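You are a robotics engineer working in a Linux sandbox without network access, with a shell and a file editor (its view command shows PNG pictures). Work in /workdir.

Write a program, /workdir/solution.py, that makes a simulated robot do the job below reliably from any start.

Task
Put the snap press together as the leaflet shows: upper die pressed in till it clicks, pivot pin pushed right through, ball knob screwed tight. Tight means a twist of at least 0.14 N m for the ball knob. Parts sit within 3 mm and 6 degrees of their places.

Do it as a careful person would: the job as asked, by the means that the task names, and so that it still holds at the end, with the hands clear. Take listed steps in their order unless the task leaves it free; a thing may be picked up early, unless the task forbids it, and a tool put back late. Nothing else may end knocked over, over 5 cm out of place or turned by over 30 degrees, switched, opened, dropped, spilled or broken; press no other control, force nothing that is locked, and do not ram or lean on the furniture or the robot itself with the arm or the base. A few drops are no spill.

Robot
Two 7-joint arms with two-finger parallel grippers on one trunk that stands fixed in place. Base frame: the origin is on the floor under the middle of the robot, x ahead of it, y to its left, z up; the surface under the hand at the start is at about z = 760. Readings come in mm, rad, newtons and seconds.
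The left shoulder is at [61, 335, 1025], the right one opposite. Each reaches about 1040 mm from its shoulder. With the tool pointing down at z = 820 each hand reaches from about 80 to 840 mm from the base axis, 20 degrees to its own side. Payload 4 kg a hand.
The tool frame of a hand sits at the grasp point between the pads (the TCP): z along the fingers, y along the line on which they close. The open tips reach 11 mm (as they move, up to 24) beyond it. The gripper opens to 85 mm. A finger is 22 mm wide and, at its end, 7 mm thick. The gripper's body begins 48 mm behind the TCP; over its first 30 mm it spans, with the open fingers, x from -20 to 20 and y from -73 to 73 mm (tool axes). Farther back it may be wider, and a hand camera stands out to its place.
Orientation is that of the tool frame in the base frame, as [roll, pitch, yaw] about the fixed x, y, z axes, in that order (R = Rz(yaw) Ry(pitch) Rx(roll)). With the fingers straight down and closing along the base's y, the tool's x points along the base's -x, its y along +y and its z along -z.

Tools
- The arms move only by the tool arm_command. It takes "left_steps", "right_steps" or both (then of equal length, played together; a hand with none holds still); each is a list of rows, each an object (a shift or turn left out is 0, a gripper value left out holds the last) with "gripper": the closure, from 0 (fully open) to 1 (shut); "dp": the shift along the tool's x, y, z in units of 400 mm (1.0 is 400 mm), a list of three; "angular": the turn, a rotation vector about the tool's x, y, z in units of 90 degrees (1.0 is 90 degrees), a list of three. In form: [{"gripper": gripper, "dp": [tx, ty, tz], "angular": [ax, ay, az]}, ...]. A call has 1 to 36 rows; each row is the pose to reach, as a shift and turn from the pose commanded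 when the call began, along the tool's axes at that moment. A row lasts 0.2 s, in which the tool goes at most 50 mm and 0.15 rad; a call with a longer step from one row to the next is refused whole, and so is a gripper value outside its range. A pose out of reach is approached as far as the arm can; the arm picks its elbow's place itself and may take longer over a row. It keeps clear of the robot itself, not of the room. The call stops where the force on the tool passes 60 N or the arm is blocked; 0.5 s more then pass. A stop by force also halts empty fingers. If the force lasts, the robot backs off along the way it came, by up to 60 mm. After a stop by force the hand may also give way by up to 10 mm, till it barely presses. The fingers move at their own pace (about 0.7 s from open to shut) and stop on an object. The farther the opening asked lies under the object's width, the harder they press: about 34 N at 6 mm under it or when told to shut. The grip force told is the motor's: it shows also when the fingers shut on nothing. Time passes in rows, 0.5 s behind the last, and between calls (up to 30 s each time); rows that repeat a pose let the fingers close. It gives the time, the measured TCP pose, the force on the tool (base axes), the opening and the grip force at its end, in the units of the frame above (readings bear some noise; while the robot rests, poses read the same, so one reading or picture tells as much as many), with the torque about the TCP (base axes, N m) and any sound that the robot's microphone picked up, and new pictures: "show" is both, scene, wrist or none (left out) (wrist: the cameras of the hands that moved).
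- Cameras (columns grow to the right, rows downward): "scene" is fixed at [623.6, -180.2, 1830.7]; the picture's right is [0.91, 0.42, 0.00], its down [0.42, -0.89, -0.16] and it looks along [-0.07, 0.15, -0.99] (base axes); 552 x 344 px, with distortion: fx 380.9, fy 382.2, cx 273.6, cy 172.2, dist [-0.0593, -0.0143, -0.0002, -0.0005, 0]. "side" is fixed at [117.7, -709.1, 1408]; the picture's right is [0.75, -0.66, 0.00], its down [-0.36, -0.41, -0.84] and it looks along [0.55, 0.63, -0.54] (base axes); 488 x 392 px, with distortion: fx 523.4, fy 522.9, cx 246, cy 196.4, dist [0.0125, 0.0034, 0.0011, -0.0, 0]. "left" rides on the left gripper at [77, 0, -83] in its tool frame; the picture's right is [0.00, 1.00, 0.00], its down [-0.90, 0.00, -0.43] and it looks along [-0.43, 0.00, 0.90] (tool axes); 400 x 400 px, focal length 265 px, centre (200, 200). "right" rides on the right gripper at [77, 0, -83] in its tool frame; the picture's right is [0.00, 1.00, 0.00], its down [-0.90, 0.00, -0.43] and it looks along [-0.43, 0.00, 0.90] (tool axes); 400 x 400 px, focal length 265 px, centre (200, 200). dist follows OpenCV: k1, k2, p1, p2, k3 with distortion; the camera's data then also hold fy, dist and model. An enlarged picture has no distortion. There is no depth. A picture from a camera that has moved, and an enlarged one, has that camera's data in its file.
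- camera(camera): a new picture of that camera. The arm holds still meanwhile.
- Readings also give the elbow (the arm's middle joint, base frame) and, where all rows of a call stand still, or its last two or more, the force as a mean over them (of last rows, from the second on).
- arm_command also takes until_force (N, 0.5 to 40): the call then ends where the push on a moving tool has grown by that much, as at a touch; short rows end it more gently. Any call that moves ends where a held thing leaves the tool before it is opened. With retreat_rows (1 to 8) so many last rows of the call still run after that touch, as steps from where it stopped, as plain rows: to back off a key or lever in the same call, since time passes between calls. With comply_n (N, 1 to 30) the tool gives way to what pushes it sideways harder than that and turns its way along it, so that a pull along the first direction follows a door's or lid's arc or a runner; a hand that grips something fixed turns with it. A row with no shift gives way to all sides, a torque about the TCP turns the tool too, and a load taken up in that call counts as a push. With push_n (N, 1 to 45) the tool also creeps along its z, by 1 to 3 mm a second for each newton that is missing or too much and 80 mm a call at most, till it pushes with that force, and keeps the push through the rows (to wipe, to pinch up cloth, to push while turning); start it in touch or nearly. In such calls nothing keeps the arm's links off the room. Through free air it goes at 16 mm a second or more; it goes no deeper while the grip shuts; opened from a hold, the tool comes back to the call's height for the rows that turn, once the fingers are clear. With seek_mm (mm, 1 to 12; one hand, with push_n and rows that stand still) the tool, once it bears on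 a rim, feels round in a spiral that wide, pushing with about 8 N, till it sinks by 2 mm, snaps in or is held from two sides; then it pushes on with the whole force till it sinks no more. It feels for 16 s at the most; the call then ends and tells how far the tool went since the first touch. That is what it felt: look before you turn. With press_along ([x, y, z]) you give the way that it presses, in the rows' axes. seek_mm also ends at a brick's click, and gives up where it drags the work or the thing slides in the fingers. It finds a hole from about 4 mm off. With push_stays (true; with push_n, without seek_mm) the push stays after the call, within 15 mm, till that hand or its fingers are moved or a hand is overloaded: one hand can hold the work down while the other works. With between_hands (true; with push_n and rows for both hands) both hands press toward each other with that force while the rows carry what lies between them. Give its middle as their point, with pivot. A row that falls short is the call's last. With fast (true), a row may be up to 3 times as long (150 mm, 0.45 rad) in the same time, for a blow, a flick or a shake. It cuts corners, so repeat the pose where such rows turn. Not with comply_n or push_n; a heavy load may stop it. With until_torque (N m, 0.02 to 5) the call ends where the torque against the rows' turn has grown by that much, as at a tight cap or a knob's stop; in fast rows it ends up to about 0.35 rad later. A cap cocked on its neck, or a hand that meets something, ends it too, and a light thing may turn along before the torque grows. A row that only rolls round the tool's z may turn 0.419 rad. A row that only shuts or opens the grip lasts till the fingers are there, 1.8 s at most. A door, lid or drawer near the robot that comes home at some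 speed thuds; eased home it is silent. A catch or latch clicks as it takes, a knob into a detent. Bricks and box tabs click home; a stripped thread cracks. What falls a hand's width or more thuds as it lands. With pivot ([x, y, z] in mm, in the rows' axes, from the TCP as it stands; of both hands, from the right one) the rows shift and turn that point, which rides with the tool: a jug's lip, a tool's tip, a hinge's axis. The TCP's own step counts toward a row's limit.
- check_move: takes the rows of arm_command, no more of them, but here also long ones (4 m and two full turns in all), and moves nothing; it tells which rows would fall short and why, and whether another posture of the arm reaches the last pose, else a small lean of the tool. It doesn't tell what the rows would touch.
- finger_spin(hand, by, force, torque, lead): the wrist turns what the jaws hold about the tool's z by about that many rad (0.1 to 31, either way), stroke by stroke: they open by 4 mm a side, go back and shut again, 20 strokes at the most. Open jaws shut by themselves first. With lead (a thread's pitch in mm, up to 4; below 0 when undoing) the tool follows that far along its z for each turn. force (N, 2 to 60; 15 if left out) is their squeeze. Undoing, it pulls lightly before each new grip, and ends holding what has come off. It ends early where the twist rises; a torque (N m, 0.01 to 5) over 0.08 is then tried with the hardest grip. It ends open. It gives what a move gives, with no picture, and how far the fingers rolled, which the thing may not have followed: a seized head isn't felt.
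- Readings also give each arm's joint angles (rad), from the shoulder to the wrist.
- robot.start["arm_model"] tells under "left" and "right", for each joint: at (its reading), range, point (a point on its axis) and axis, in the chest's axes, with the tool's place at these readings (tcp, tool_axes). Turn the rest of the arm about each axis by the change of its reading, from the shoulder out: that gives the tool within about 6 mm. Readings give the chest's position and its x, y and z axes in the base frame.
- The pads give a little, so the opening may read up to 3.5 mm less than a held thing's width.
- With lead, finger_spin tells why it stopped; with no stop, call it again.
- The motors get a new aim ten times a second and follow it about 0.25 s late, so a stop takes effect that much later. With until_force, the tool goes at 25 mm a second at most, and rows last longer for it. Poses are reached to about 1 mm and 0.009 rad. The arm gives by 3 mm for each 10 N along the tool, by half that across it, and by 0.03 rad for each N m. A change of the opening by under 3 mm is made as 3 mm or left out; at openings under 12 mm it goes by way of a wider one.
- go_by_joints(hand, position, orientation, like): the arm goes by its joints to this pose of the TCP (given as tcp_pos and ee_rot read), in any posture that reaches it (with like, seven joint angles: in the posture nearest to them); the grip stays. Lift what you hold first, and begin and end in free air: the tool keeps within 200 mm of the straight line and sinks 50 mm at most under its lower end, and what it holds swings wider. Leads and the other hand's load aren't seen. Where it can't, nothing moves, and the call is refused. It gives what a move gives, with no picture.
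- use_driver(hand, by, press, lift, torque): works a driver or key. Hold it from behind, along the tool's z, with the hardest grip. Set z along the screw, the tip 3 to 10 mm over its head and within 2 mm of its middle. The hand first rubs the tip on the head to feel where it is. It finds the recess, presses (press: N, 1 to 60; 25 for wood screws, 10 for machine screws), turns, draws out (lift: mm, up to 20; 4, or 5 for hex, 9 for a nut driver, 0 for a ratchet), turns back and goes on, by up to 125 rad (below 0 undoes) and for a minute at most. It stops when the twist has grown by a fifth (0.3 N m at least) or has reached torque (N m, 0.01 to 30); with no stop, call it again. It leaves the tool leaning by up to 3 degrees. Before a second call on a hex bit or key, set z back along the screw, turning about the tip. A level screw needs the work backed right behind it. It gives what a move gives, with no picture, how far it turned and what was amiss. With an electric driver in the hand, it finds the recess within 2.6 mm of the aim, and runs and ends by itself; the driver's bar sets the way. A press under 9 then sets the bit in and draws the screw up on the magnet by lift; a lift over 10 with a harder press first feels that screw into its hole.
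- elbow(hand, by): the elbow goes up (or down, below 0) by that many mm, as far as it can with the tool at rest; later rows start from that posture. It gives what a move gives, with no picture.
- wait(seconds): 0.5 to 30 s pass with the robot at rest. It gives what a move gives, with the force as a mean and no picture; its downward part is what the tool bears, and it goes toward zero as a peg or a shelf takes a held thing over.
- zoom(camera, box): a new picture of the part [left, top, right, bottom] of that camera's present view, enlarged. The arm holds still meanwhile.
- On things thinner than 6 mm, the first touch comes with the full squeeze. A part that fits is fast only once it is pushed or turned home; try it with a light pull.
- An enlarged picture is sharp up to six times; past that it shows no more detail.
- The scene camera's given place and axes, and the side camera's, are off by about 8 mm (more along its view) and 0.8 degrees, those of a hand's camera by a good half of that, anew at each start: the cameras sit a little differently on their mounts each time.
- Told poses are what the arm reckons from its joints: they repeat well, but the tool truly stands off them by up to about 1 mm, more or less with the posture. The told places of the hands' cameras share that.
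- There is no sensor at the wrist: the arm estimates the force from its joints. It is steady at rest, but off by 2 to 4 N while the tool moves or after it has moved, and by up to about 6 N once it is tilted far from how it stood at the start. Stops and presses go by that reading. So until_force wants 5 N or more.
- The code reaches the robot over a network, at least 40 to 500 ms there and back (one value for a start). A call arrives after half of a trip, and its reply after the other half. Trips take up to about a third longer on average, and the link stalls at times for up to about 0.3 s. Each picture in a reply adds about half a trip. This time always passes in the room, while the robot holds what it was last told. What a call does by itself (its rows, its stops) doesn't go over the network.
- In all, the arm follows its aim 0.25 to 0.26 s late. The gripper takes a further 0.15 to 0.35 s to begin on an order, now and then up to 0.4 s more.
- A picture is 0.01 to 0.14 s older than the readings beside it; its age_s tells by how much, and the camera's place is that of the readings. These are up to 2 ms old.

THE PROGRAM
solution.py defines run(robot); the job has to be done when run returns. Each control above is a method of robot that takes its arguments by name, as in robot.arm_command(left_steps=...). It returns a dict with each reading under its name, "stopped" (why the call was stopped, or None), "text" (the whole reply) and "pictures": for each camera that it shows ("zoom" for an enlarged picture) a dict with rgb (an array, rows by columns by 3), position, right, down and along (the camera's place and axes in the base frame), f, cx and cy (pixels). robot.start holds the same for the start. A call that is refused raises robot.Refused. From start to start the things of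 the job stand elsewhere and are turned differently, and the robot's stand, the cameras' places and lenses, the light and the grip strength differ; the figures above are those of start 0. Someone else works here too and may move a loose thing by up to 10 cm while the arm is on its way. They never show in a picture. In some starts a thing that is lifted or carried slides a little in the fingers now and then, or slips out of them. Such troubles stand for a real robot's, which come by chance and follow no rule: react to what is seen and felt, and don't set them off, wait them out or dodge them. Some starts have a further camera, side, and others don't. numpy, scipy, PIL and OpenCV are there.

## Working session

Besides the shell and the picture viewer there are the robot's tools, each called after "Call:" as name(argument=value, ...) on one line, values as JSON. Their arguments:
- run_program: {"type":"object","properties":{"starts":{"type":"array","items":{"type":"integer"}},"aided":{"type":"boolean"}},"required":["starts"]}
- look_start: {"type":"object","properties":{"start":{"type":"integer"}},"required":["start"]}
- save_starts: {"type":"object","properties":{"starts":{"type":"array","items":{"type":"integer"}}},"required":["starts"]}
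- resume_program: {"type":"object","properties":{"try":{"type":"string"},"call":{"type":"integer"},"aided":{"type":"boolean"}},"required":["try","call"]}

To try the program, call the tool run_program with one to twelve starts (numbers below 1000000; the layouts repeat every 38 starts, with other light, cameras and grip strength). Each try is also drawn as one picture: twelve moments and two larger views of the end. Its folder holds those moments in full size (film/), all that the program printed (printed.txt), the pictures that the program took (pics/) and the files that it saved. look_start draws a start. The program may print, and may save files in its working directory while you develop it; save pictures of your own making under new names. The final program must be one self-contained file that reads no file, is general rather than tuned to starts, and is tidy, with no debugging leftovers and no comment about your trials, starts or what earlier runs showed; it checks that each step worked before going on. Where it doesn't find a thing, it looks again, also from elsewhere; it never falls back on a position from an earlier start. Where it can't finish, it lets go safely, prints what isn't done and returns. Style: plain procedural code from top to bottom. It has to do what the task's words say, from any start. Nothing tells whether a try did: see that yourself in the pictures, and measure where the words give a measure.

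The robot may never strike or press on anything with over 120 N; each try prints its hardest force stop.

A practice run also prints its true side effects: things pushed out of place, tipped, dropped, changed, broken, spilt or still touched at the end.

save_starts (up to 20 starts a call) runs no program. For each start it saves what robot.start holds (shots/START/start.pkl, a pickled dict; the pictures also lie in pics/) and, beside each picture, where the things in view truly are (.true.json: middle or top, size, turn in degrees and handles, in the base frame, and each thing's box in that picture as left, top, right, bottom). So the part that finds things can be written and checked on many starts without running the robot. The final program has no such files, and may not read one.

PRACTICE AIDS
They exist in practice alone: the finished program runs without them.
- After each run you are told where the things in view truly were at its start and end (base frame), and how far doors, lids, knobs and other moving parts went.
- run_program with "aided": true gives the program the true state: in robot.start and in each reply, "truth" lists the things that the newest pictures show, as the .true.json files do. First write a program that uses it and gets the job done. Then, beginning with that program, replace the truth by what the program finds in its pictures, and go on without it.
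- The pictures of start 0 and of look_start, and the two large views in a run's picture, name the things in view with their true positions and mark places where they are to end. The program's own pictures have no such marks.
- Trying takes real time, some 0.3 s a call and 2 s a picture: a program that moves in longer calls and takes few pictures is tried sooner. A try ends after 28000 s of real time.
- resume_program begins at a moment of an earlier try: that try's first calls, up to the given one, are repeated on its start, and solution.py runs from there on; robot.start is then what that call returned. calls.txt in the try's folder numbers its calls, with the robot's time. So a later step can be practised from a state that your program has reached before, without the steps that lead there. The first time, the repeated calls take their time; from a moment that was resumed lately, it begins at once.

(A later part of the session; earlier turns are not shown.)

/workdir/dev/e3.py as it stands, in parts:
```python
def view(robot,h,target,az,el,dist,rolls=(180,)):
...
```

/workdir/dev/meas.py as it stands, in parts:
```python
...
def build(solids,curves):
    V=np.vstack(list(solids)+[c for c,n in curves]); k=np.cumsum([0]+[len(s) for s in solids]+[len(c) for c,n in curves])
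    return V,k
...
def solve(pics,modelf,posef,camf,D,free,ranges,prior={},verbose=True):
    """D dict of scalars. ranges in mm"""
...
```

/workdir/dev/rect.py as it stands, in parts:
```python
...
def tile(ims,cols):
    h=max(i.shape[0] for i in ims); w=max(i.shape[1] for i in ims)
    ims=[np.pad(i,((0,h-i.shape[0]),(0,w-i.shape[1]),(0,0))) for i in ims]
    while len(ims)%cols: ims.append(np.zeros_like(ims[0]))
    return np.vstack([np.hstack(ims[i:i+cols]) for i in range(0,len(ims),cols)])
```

```bash
cd /workdir
cat > dev/p1_shapes.py <<'EOF'
"""Put the snap press together as its leaflet shows.

Poses are 4 x 4 matrices, lengths are in mm. Every thing is a few convex solids; the same
solids serve to find it in the pictures and to keep the arms clear of it.
"""
import itertools

import cv2
import numpy as np
from scipy.sparse.csgraph import dijkstra
from scipy.spatial import ConvexHull
from scipy.spatial.distance import cdist
from scipy.spatial.transform import Rotation

TABLE = 760.0
HANDS = ("left", "right")
OTHER = {"left": "right", "right": "left"}
SIDE = {"left": 1, "right": -1}

link = {}      # the robot and its newest readings
arms = {}      # hand -> its kinematic model
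eyes = {}      # camera -> correction of its told pose
things = {}    # name -> pose of each thing that stands on the table
fitted = {}    # name -> pose, in the frame's axes, of each part that is in the press
held = {}      # hand -> (name, pose in the tool's axes)
chance = np.random.default_rng(0)


# ---------------------------------------------------------------- poses

inv = np.linalg.inv
norm = np.linalg.norm


def shift(x=0.0, y=0.0, z=0.0):
    pose = np.eye(4)
    pose[:3, 3] = x, y, z
    return pose


def spin(vector):
    pose = np.eye(4)
    pose[:3, :3] = Rotation.from_rotvec(vector).as_matrix()
    return pose


def turn(axis, degrees):
    return spin(np.eye(3)["xyz".index(axis)] * np.radians(degrees))


def unit(vector):
    return vector / norm(vector, axis=-1, keepdims=True)


def placed(pose, points):
    """The points, carried by a pose or by each of a stack of poses."""
    return np.asarray(points, float) @ pose[..., :3, :3].swapaxes(-1, -2) + pose[..., None, :3, 3]


def rotation_of(pose):
    return Rotation.from_matrix(pose[..., :3, :3]).as_rotvec()


def heading(pose):
    return np.degrees(np.arctan2(pose[1, 0], pose[0, 0]))


def degrees_between(a, b):
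    return np.degrees(np.arccos(np.clip(np.sum(a * b, -1), -1, 1)))


def raised(pose, height):
    return shift(z=height) @ pose


# ---------------------------------------------------------------- shapes

DIAGONALS = unit(np.array([d for d in itertools.product((-1.0, 0, 1), repeat=3) if any(d)]))
UP = (0, 0, 1)


def circle(radius, z, count=36):
    angle = np.arange(count) * 2 * np.pi / count
    return np.c_[radius * np.cos(angle), radius * np.sin(angle), np.full(count, float(z))]


def lathe(*profile, count=36):
    return np.vstack([circle(radius, z, count) for radius, z in profile])


def grid(xs, ys, zs):
    return np.array(list(itertools.product(*map(np.atleast_1d, (xs, ys, zs)))), float)


def oblong(x0, x1, y0, y1, z):
    return np.array([(x0, y0, z), (x1, y0, z), (x1, y1, z), (x0, y1, z)], float)


def slab(core, radius, z0, z1, fillet):
    """A polygon grown by radius and drawn out along z, with rounded rims."""
    profile = [(radius - fillet * (1 - np.cos(a)), z) for a in np.radians([0, 30, 60, 90])
               for z in (z0 + fillet * (1 - np.sin(a)), z1 - fillet * (1 - np.sin(a)))]
    core = np.c_[np.array(core, float)[:, :2], np.zeros(len(core))]
    return (core[:, None] + lathe(*profile, count=24)).reshape(-1, 3)


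def on_edge(points):
    """A shape drawn in x and y, stood up into x and z."""
    return points[:, [0, 2, 1]]


def solid(points):
    hull = ConvexHull(points)
    points = points[hull.vertices]
    normals = unit(np.unique(np.r_[hull.equations[:, :3], DIAGONALS].round(2), axis=0))
    return {"points": points, "normals": normals, "reach": (points @ normals.T).max(0),
            "low": points.min(0), "high": points.max(0)}


def shape(solids, lines=()):
    """Convex solids, and closed lines (with the way that they face) that show on them."""
    return {"solids": [solid(points) for points in solids], "lines": lines}


# The frame's origin is on the table under the ram; x points to the column, -y to the pin's head.
ANVIL, GUIDE_TOP, FORK_FLOOR, FORK_TOP, CHEEK = 39.5, 151.8, 197.0, 223.0, 16.0
PIVOT = np.array([85.3, 0, 208.2])
STUD = -185.0
CHEEK_CORE = oblong(68.7, 107.4, 200.6, 219.4, 0)
LEVER_SIDE = np.array([(19, 11, 0), (19, -11, 0), (-105, -11, 0), (-178, 0, 0), (-178, 11, 0)], float)
BALL = [(18 * np.cos(a), 19 + 18 * np.sin(a)) for a in np.radians(np.linspace(-30, 88, 11))]
LEAFLET_FACE = shift(0, -60, 0) @ turn("x", 63)

SHAPES = {
    "frame": shape(
        [slab(oblong(-52.5, 112.8, -27.6, 27.6, 0), 22.3, 1.6, 19.2, 3.4),
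         lathe((21.8, 19.2), (17.9, ANVIL)),
         slab(oblong(-12.6, 12.6, -12.6, 12.6, 0), 8.3, 112.2, GUIDE_TOP, 1.5),
         lathe((20.75, GUIDE_TOP), (20.75, 155), (20.25, 155.5)),
         on_edge(slab([(19, 115.4), (75, 106.8), (75, 155.9), (19, 148.8)], 3, -15.8, 15.8, 3)),
         on_edge(slab([(75.4, 20), (117.2, 20), (109.3, 194), (64.6, 194), (58.1, 160.7)], 3, -15.8, 15.8, 3)),
         on_edge(slab(CHEEK_CORE, 3.6, 7, CHEEK, 0.5)),
         on_edge(slab(CHEEK_CORE, 3.6, -CHEEK, -7, 0.5))],
        [(circle(4.7, ANVIL), UP), (circle(17.6, ANVIL), UP), (circle(17.9, 155.5), UP),
         (oblong(-8.4, 8.4, -8.4, 8.4, GUIDE_TOP), UP),
         (on_edge(circle(4.4, CHEEK)) + PIVOT, (0, 1, 0)), (on_edge(circle(4.4, -CHEEK)) + PIVOT, (0, -1, 0))]),
    "lower die": shape([lathe((11.5, 12), (12, 12.5), (12, 30.4), (11.4, 31)), lathe((4, 0), (4.5, 0.5), (4.5, 12))]),
    "spring": shape([lathe((14.2, 0), (15.5, 1.3), (15.5, 30.7), (14.2, 32))]),
    "ram": shape([lathe((15, 80), (16.5, 81.5), (16.5, 91.5), (15, 93)), grid((-8, 8), (-8, 8), (0, 80))],
                 [(circle(15.2, 93), UP)]),
    "upper die": shape([lathe((10.3, 0), (11, 0.7), (11, 15.3), (10.3, 16)), lathe((3.8, 16), (3.8, 23), (2.8, 25))]),
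    "lever": shape(
        [on_edge(np.r_[LEVER_SIDE + (0, 0, 6), LEVER_SIDE - (0, 0, 6)]),
         lathe((7.5, -1), (9, 0.5), (9, 10), (8, 11)) + (STUD, 0, 0),
         lathe((4, 11), (4, 22), (3.2, 23)) + (STUD, 0, 0)],
        [(oblong(-178, 18, -5.7, 5.7, 11), UP),
         (on_edge(circle(4.5, 6)), (0, 1, 0)), (on_edge(circle(4.5, -6)), (0, -1, 0))]),
    "pin": shape([lathe((8.3, 0), (9, 0.7), (9, 11.3), (8.3, 12)), lathe((2.3, -38), (3.8, -35.3), (3.8, 0))]),
    "knob": shape([lathe((10.5, 0), *BALL)]),
    "rack": shape([grid((-70, 70), (-28, 28), (0, 26))]),
    "cradle": shape([grid((-20, 20), (-20, 20), (0, 19))]),
    "leaflet": shape([np.r_[placed(LEAFLET_FACE, grid((-212, 212), (0, 300), (-5, 0))), grid((-212, 212), 120, 0)]]),
}

SEATS = {
    "lower die": shift(z=ANVIL - 12),
    "spring": shift(z=GUIDE_TOP),
    "ram": shift(z=FORK_FLOOR - 93),
    "upper die": shift(z=FORK_FLOOR - 93 - 16),
    "lever": shift(*PIVOT),
    "pin": shift(*PIVOT) @ shift(y=-CHEEK) @ turn("x", 90),
    "knob": shift(*PIVOT) @ shift(STUD, 0, 11),
}


def scene(without=()):
    """All that stands on the table, as name -> pose."""
    poses = dict(things)
    poses.update({name: things["frame"] @ pose for name, pose in fitted.items()})
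    return {name: pose for name, pose in poses.items() if name not in without}


EOF
cat > dev/p2_arm.py <<'EOF'
# ---------------------------------------------------------------- the robot's body

CAMERA = shift(77, 0, -83) @ turn("y", -25.45) @ turn("z", 90)
DOWN = turn("y", 180)
SWIVELS = np.radians([-40, -20, 0, 15, 30, 45, 60, 80])


def tip(width):
    """How far the fingertips reach beyond the TCP at this opening."""
    return np.sqrt(57 ** 2 - (width / 2 - 5.5) ** 2) - 33


def hand_balls(width):
    """The gripper as balls (x, y, z, radius) in the tool's axes."""
    y, z = width / 2, tip(width)
    knuckle, elbow = np.array([0, y + 23, z - 50]), np.array([0, 56 + width / 11, -66 - width / 4])
    finger = [(grid((-7.5, -2.5, 2.5, 7.5), y + 3.5, z - np.arange(3.5, 36, 5)), 3.5),
              (grid(0, y + 6.7, z - np.arange(11, 40, 6)), 7),
              (grid((-7, 7), y + np.array([7, 15, 23]), z - 46), 7.5),
              (np.linspace(knuckle, elbow, 4)[1:], 14)]
    finger += [(np.linspace((x, y + 7, z - 62), (x, 14, -76), 3), 8) for x in (-11.5, 11.5)]
    body = [(grid(0, (-22, 0, 22), (-69, -88)), 22), (circle(27, -112, 8), 14),
            (grid(0, 0, np.arange(-130, -260, -30)), 42), (grid(-42, (-5, 5), (-95, -112)), 17),
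            (grid(82, (-4, 4), -99), 23), (grid(55, 0, -115), 12), (grid(60, (-30, 0, 30), -150), 25)]
    parts = finger + [(points * (1, -1, 1), radius) for points, radius in finger] + body
    return np.vstack([np.c_[points, np.full(len(points), radius)] for points, radius in parts])


def part_balls(name, pose):
    """A part as small balls along the edges of its solids' boxes."""
    balls = []
    for piece in SHAPES[name]["solids"]:
        low, high = piece["low"], piece["high"]
        radius = min(high - low) / 2
        axes = [np.linspace(a + radius, b - radius, 1 + int((b - a - 1.5 * radius) // radius)) for a, b in zip(low, high)]
        centres = placed(pose, grid(*axes))
        balls.append(np.c_[centres, np.full(len(centres), radius * 1.2)])
    return np.vstack(balls)


def load_arm(model, chest):
    arm = {"at": np.array(model["at"]), "range": np.array(model["range"]), "axis": unit(np.array(model["axis"])),
           "point": np.array(model["point"]) + chest, "tool": shift(*(np.array(model["tcp"]) + chest))}
    arm["tool"][:3, :3] = Rotation.from_matrix(np.array(model["tool_axes"]).T).as_matrix()
    tool, points, axes = (value[0] for value in forward(arm, np.zeros(7)))
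    arm.update(shoulder=points[1], lengths=np.diff(np.r_[points[[1, 3, 5], 2], tool[2, 3]]),
               signs=axes.sum(1).round(), upright=tool[:3, :3])
    return arm


def forward(arm, angles):
    """Tool poses, and points and axes of the joints, for a stack of postures."""
    angles = np.atleast_2d(angles)
    pose = np.tile(np.eye(4), (len(angles), 1, 1))
    points, axes = [], []
    for point, axis, change in zip(arm["point"], arm["axis"], (angles - arm["at"]).T):
        points.append(pose[:, :3, :3] @ point + pose[:, :3, 3])
        axes.append(pose[:, :3, :3] @ axis)
        pose[:, :3, :3] = pose[:, :3, :3] @ Rotation.from_rotvec(change[:, None] * axis).as_matrix()
        pose[:, :3, 3] = points[-1] - pose[:, :3, :3] @ point
    return pose @ arm["tool"], np.stack(points, 1), np.stack(axes, 1)


def exact_posture(hand, pose, angles):
    """The posture next to the given one that puts the tool at the pose."""
    arm = arms[hand]
    for _ in range(12):
        tool, points, axes = (value[0] for value in forward(arm, angles))
        error = np.r_[(pose[:3, 3] - tool[:3, 3]) / 300, rotation_of(pose @ inv(tool))]
        rates = np.c_[np.cross(axes, tool[:3, 3] - points) / 300, axes]
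        step = rates @ np.linalg.solve(rates.T @ rates + 1e-3 * np.eye(6), error)
        angles = np.clip(angles + step / max(1, 2 * abs(step).max()), *(arm["range"] + (0.04, -0.04)).T)
    return angles


def ball_joint(rotation):
    """Both ways to make a rotation from turns about z, y and z."""
    first = np.arctan2(rotation[..., 1, 2], rotation[..., 0, 2])
    second = np.arccos(np.clip(rotation[..., 2, 2], -1, 1))
    third = np.arctan2(rotation[..., 2, 1], -rotation[..., 2, 0])
    other = [first - np.copysign(np.pi, first), -second, third - np.copysign(np.pi, third)]
    return np.stack([first, second, third], -1), np.stack(other, -1)


def all_postures(hand, poses):
    """For each pose: angles [..., swivel, branch, 7], elbows, wrist, and whether it is in reach."""
    arm = arms[hand]
    upper, fore, last = arm["lengths"]
    wrist = (poses[..., :3, 3] - last * poses[..., :3, 2])[..., None, :]
    span = norm(wrist - arm["shoulder"], axis=-1, keepdims=True)
    along = (wrist - arm["shoulder"]) / span
    sideways = unit(np.cross(UP, along))
    out = np.cos(SWIVELS)[:, None] * np.cross(along, sideways) + SIDE[hand] * np.sin(SWIVELS)[:, None] * sideways
    cosine = np.clip((upper ** 2 + span ** 2 - fore ** 2) / (2 * upper * span), -0.9999, 0.9999)
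    u = cosine * along + np.sqrt(1 - cosine ** 2) * out
    elbow = arm["shoulder"] + upper * u
    v = unit(wrist - elbow)
    hinge = np.cross(out, along)
    shoulders = ball_joint(np.stack([np.cross(hinge, u), hinge, u], -1))
    wrists = ball_joint(np.stack([np.cross(hinge, v), hinge, v], -2) @ (poses[..., None, :3, :3] @ arm["upright"].T))
    bend = np.radians(degrees_between(u, v))[..., None]
    angles = np.stack([np.concatenate([s, bend, w], -1) for s in shoulders for w in wrists], -2)
    return angles * arm["signs"], elbow, wrist, span[..., 0, 0] < upper + fore - 6


def arm_balls(hand, elbow, wrist):
    """Upper arm and forearm as balls, with some room to spare."""
    shoulder = arms[hand]["shoulder"]
    centres = [shoulder + (elbow - shoulder) * t for t in (0.4, 0.55, 0.7, 0.85)]
    centres += [elbow + (wrist - elbow) * t for t in (0, 0.2, 0.4, 0.6, 0.8, 1)]
    return np.stack(centres, -2), np.array([62.0] * 5 + [56.0] * 5)


def tool_balls(hand):
    """The gripper as it is now, with what it holds."""
    balls = hand_balls(opening(hand))
    return np.r_[balls, part_balls(*held[hand])] if hand in held else balls


def body_balls(hand, angles, balls):
    tools, points, _ = forward(arms[hand], angles)
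    centres, radii = arm_balls(hand, points[:, 3], points[:, 5])
    return np.concatenate([centres, placed(tools, balls[:, :3])], 1), np.r_[radii, balls[:, 3]]


def room_gap(centres, radii, obstacles, far=40.0):
    """The least gap between each set of balls and the table or the obstacles."""
    points = centres.reshape(-1, 3)
    radii = np.broadcast_to(radii, centres.shape[:-1]).ravel()
    gaps = np.minimum(points[:, 2] - TABLE - radii, far)
    for name, pose in obstacles.items():
        solids = SHAPES[name]["solids"]
        corners = placed(pose, np.vstack([grid(*zip(piece["low"], piece["high"])) for piece in solids]))
        near = np.flatnonzero(points[:, 2] - radii - far < corners[:, 2].max())
        near = near[np.maximum(corners.min(0) - points[near], points[near] - corners.max(0)).max(1) < radii[near] + far]
        local = placed(inv(pose), points[near])
        for piece in solids:
            close = np.maximum(piece["low"] - local, local - piece["high"]).max(1) - radii[near] < gaps[near]
            index = near[close]
            depth = (local[close] @ piece["normals"].T - piece["reach"]).max(1)
            gaps[index] = np.minimum(gaps[index], depth - radii[index])
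    return gaps.reshape(centres.shape[:-1]).min(-1)


def ball_gap(centres, radii, others, far=40.0):
    """The least gap between each set of balls and some other balls (x, y, z, radius)."""
    points = centres.reshape(-1, 3)
    radii = np.broadcast_to(radii, centres.shape[:-1]).ravel()
    gaps = np.full(len(points), far)
    for group in (others[others[:, 3] < 12], others[others[:, 3] >= 12]):
        if len(group):
            low, high = (group[:, :3] - group[:, 3:]).min(0), (group[:, :3] + group[:, 3:]).max(0)
            near = np.flatnonzero(np.maximum(low - points, points - high).max(1) < radii + far)
            gaps[near] = np.minimum(gaps[near], (cdist(points[near], group[:, :3]) - group[:, 3]).min(1) - radii[near])
    return gaps.reshape(centres.shape[:-1]).min(-1)


def robot_balls(hand, other_angles=None):
    """What this hand's arm must keep clear of: the trunk's post, both arms' feet and the other arm."""
    feet = [np.c_[grid(*arms[side]["shoulder"][:2], np.arange(780, 1050, 60)), np.full(5, 58)] for side in HANDS]
    post = np.c_[grid(0, 0, np.arange(780, 1700, 50)), np.full(19, 55)]
    other = OTHER[hand]
    centres, radii = body_balls(other, posture(other) if other_angles is None else other_angles, tool_balls(other))
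    return np.vstack(feet + [post, np.c_[centres[0], radii]])


def best_postures(hand, paths, obstacles, others):
    """For each path of tool poses, its easiest first posture and that one's strain (inf if there is none)."""
    angles, elbow, wrist, in_reach = all_postures(hand, paths)
    low, high = arms[hand]["range"].T
    margin = np.minimum(angles - low, high - angles).min(-1)
    centres, radii = arm_balls(hand, elbow, wrist)
    gap = np.minimum(room_gap(centres, radii, obstacles), ball_gap(centres, radii, others))[..., None]
    strain = (np.maximum(0, 0.5 - margin) * 4 + np.maximum(0, 0.6 - abs(angles[..., 5])) * 4
              + np.maximum(0, 0.75 - angles[..., 3]) * 4 + np.maximum(0, 30 - gap) / 30
              + 0.3 * abs(SWIVELS - 0.3)[:, None] + 0.3 * (angles[..., 1] < 0))
    strain[(margin < 0.12) | (gap < 0) | ~in_reach[..., None, None]] = np.inf
    jumps = abs(np.diff(angles, axis=1)).max(-1).max(1, initial=0)
    strain = np.where(jumps < 1.2, strain.max(1) + 0.5 * jumps, np.inf).reshape(len(paths), -1)
    first = angles[:, 0].reshape(len(paths), -1, 7)
    pick = (strain + 0.06 * abs(first - posture(hand)).sum(-1)).argmin(1)
    rows = np.arange(len(paths))
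    return first[rows, pick], strain[rows, pick]


# ---------------------------------------------------------------- readings and moves

def call(control, **arguments):
    reply = getattr(link["robot"], control)(**arguments)
    link.update({key: value for key, value in reply.items() if key.startswith(HANDS)})
    return reply


def tool(hand):
    pose = shift(*link[hand + "_tcp_pos"])
    pose[:3, :3] = Rotation.from_euler("xyz", link[hand + "_ee_rot"]).as_matrix()
    return pose


def posture(hand):
    return np.array(link[hand + "_joint angles"])


def opening(hand):
    return link[hand + "_opening"]


def force(hand):
    return np.array(link[hand + "_ft_force"])


def rows_to(hand, goal, step):
    """Rows for a straight move, of at most step mm each."""
    change = inv(tool(hand)) @ goal
    way, angle = change[:3, 3], rotation_of(change)
    count = int(np.clip(np.ceil(max(norm(way) / step, norm(angle) / 0.09)), 1, 36))
    return [{"dp": list(way * t / 400), "angular": list(angle * t * 2 / np.pi)} for t in np.arange(1, count + 1) / count]


def glide(hand, goal, step=20.0, **options):
    """Move the tool straight to the goal."""
    return call("arm_command", **{hand + "_steps": rows_to(hand, goal, step)}, **options)


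def settle(hand, goal, step=20.0, within=0.35):
    """Move straight to the goal through free air, and correct till the tool is there."""
    for _ in range(5):
        if glide(hand, goal, step)["stopped"]:
            return False
        if norm(tool(hand)[:3, 3] - goal[:3, 3]) < within and norm(rotation_of(inv(goal) @ tool(hand))) < 0.006:
            return True
    return norm(tool(hand)[:3, 3] - goal[:3, 3]) < within + 1.5


def set_jaws(hand, width):
    call("arm_command", **{hand + "_steps": [{"gripper": float(np.clip(1 - width / 85, 0, 1))}] * 2})
    return opening(hand)


def find_way(hand, start, goal, obstacles):
    """Postures from start to goal between which the arm can swing freely, or None."""
    balls, others = tool_balls(hand), robot_balls(hand)

    def gaps(angles):
        centres, radii = body_balls(hand, angles, balls)
        return np.minimum(room_gap(centres, radii, obstacles), ball_gap(centres, radii, others))

    ends = np.array([start, goal])
    end_gaps = gaps(ends)

    def free(angles):
        away = abs(angles[:, None] - ends).max(-1)
        return gaps(angles) >= np.minimum(24, (end_gaps - 2 + 40 * away).min(1))

    nodes = [start, goal]
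    for angles, pose in zip(ends, forward(arms[hand], ends)[0]):
        nodes += [exact_posture(hand, raised(pose, up) @ shift(z=-back), angles)
                  for up, back in ((70, 0), (0, 70), (160, 30), (280, 0))]
    nodes += list(start + chance.random((70, 1)) * (goal - start) + chance.normal(0, 0.45, (70, 7)))
    nodes = np.clip(nodes, *(arms[hand]["range"] + (0.1, -0.1)).T)
    nodes = np.r_[ends, nodes[2:][free(nodes[2:])]]
    weights = (1.5, 1.5, 1, 1, 0.6, 0.6, 0.3)
    lengths = cdist(nodes * weights, nodes * weights) + 0.1
    cleared = set()
    for _ in range(250):
        before = dijkstra(lengths, indices=1, return_predecessors=True)[1]
        if before[0] < 0:
            break
        way = [0]
        while way[-1] != 1:
            way.append(before[way[-1]])
        for a, b in zip(way, way[1:]):
            if (a, b) not in cleared:
                if not free(np.linspace(nodes[a], nodes[b], 3 + int(norm((nodes[a] - nodes[b]) * weights) / 0.04))).all():
                    lengths[a, b] = lengths[b, a] = 0
                    break
                cleared.add((a, b))
        else:
            return nodes[way]
    return None


def short_swings(hand, start, goal):
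    """Ends of swings so short that the tool's way in each is nearly straight."""
    middle = (start + goal) / 2
    a, b, c = forward(arms[hand], [start, middle, goal])[0][:, :3, 3]
    if norm(b - (a + c) / 2) < 18 and abs(goal - start).max() < 1.6:
        return [goal]
    return short_swings(hand, start, middle) + short_swings(hand, middle, goal)


def travel(hand, pose, angles):
    """Bring the tool to a pose in free air, in the given posture, round all that is in the way."""
    goal = exact_posture(hand, pose, angles)
    for _ in range(4):
        way = find_way(hand, posture(hand), goal, scene())
        if way is None:
            continue
        stops = [stop for a, b in zip(way, way[1:]) for stop in short_swings(hand, a, b)]
        poses = list(forward(arms[hand], stops)[0][:-1]) + [pose]
        try:
            for stop, there in zip(stops, poses):
                reply = call("go_by_joints", hand=hand, position=list(there[:3, 3]), like=list(stop),
                             orientation=list(Rotation.from_matrix(there[:3, :3]).as_euler("xyz")))
                if reply["stopped"]:
                    break
            else:
                return True
        except link["robot"].Refused:
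            continue
    return False


def rate_paths(hand, paths, widths, obstacles, load=None, least=1.5, others=None):
    """Cost (inf if it can't be done) and first posture for each straight path of tool poses."""
    paths = np.array(paths)
    others = robot_balls(hand) if others is None else others
    cost, angles = np.full(len(paths), np.inf), np.zeros((len(paths), 7))
    balls = np.vstack([hand_balls(width) for width in widths] + ([] if load is None else [load]))
    good = np.flatnonzero(all_postures(hand, paths)[3].all(1))
    gap = np.full(len(paths), np.inf)
    for k in reversed(range(paths.shape[1])):
        centres = placed(paths[good, k], balls[:, :3])
        gap[good] = np.minimum(gap[good], room_gap(centres, balls[:, 3], obstacles, 10))
        gap[good] = np.minimum(gap[good], ball_gap(centres, balls[:, 3], others, 10))
        good = good[gap[good] > least]
    if len(good):
        angles[good], strain = best_postures(hand, paths[good], obstacles, others)
        cost[good] = strain + np.maximum(0, 6 - gap[good]) / 3
    return cost, angles


def go_to_best(hand, poses, extra=0.0):
    """Travel to the easiest of these poses; gives its number, or None."""
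    load = part_balls(*held[hand]) if hand in held else None
    cost, angles = rate_paths(hand, np.array(poses)[:, None], [opening(hand)], scene(), load, least=12)
    cost = cost + extra + 0.1 * abs(angles - posture(hand)).sum(1)
    for best in np.argsort(cost)[:3]:
        if np.isfinite(cost[best]) and travel(hand, poses[best], angles[best]):
            return best
    return None


def park(hand):
    """Take the hand out of the other's way and out of the scene camera's view."""
    spot = shift(210, SIDE[hand] * 560, 1120)
    if norm(tool(hand)[:3, 3] - spot[:3, 3]) > 20:
        go_to_best(hand, [spot @ turn("z", angle) @ DOWN for angle in range(0, 360, 30)])


def wake(robot):
    link.update(robot.start, robot=robot)
    for hand in HANDS:
        arms[hand] = load_arm(robot.start["arm_model"][hand], np.array(robot.start["chest position"]))
    eyes.update({camera: np.eye(4) for camera in robot.start["pictures"]})


EOF
cat > dev/t1.py <<'EOF'
import pickle,time,types
for f in ('p1_shapes','p2_arm'): exec(open(f'/workdir/dev/{f}.py').read())
np.set_printoptions(precision=2,suppress=True,linewidth=170)
st=pickle.load(open('/workdir/shots/0/start.pkl','rb'))
wake(types.SimpleNamespace(start=st))
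pic=st['pictures']['left']; print((tool('left')@CAMERA)[:3].T, pic['right'],pic['down'],pic['position'])
print([len(p['normals']) for s in SHAPES.values() for p in s['solids']], len(hand_balls(30)), {n:len(part_balls(n,np.eye(4))) for n in SHAPES})
for h in HANDS:
    T=shift(500,SIDE[h]*100,900)@turn('z',30)@turn('y',150)
    a,e,w,ok=all_postures(h,T[None]); F=forward(arms[h],a.reshape(-1,7))[0]
    print(norm(F[:,:3,3]-T[:3,3],axis=1).max(), abs(F[:,:3,:3]-T[:3,:3]).max())
    print(best_postures(h,T[None,None],{},robot_balls(h)))
EOF
python3 dev/t1.py
```

```text
[[  -0.      1.     -0.  ]
 [   0.9     0.      0.43]
 [   0.43   -0.     -0.9 ]
 [ 368.9   111.   1185.1 ]] [0. 1. 0.] [ 0.9  -0.    0.43] [ 368.8  110.5 1185.4]
[210, 62, 210, 94, 211, 219, 210, 210, 130, 94, 130, 130, 26, 130, 94, 27, 130, 94, 130, 94, 422, 26, 26, 31] 125 {'frame': 807, 'lower die': 6, 'spring': 1, 'ram': 25, 'upper die': 5, 'lever': 102, 'pin': 13, 'knob': 1, 'rack': 30, 'cradle': 9, 'leaflet': 8}
28.82395382113331 0.00017615316513347468
(array([[ 0.47,  0.57, -0.47,  1.81,  0.98,  0.98,  1.1 ]]), array([0.01]))
29.664640648996397 0.0002178309443159887
(array([[-0.38,  0.74, -1.31,  2.11,  1.48,  0.76,  1.86]]), array([0.48]))
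```

```bash
cd /workdir; ls -la . dev runs
```

```text
.:
total 44
drwxr-xr-x  7 agent agent 4096 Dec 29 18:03 .
drwxr-xr-x 22 root  root  4096 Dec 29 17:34 ..
drwxr-xr-x  2 agent agent 4096 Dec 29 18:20 dev
-rw-r--r--  1 agent agent  735 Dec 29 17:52 mont.py
drwxr-xr-x  2 agent agent 4096 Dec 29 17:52 pics
drwxr-xr-x  9 agent agent 4096 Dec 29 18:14 runs
drwxr-xr-x 22 agent agent 4096 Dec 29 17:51 shots
-rw-r--r--  1 agent agent 5571 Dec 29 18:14 solution.py
drwxr-xr-x  3 agent agent 4096 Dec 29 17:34 start0

dev:
total 92
drwxr-xr-x 2 agent agent  4096 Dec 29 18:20 .
drwxr-xr-x 7 agent agent  4096 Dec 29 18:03 ..
-rw-r--r-- 1 agent agent  1770 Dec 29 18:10 D.pkl
-rw-r--r-- 1 agent agent  2312 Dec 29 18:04 base0.py
-rw-r--r-- 1 agent agent   815 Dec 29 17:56 e1.py
-rw-r--r-- 1 agent agent   927 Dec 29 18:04 e2.py
-rw-r--r-- 1 agent agent  2044 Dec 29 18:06 e3.py
-rw-r--r-- 1 agent agent  1785 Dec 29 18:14 e4.py
-rw-r--r-- 1 agent agent  1474 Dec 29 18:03 kin0.py
-rw-r--r-- 1 agent agent  1165 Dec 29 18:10 m1.py
-rw-r--r-- 1 agent agent  2540 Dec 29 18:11 m2.py
-rw-r--r-- 1 agent agent   703 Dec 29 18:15 m3.py
-rw-r--r-- 1 agent agent  7084 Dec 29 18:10 meas.py
-rw-r--r-- 1 agent agent  6943 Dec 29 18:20 p1_shapes.py
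-rw-r--r-- 1 agent agent 16819 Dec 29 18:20 p2_arm.py
-rw-r--r-- 1 agent agent  1618 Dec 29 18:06 rect.py
-rw-r--r-- 1 agent agent   795 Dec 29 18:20 t1.py

runs:
total 36
drwxr-xr-x 9 agent agent 4096 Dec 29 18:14 .
drwxr-xr-x 7 agent agent 4096 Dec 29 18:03 ..
drwxr-xr-x 4 agent agent 4096 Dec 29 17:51 002_start0
drwxr-xr-x 4 agent agent 4096 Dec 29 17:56 004_start0
drwxr-xr-x 4 agent agent 4096 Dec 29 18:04 005_start0
drwxr-xr-x 4 agent agent 4096 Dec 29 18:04 006_start0
drwxr-xr-x 4 agent agent 4096 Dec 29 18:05 007_start0
drwxr-xr-x 4 agent agent 4096 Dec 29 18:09 008_start0
drwxr-xr-x 4 agent agent 4096 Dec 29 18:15 009_start0
```

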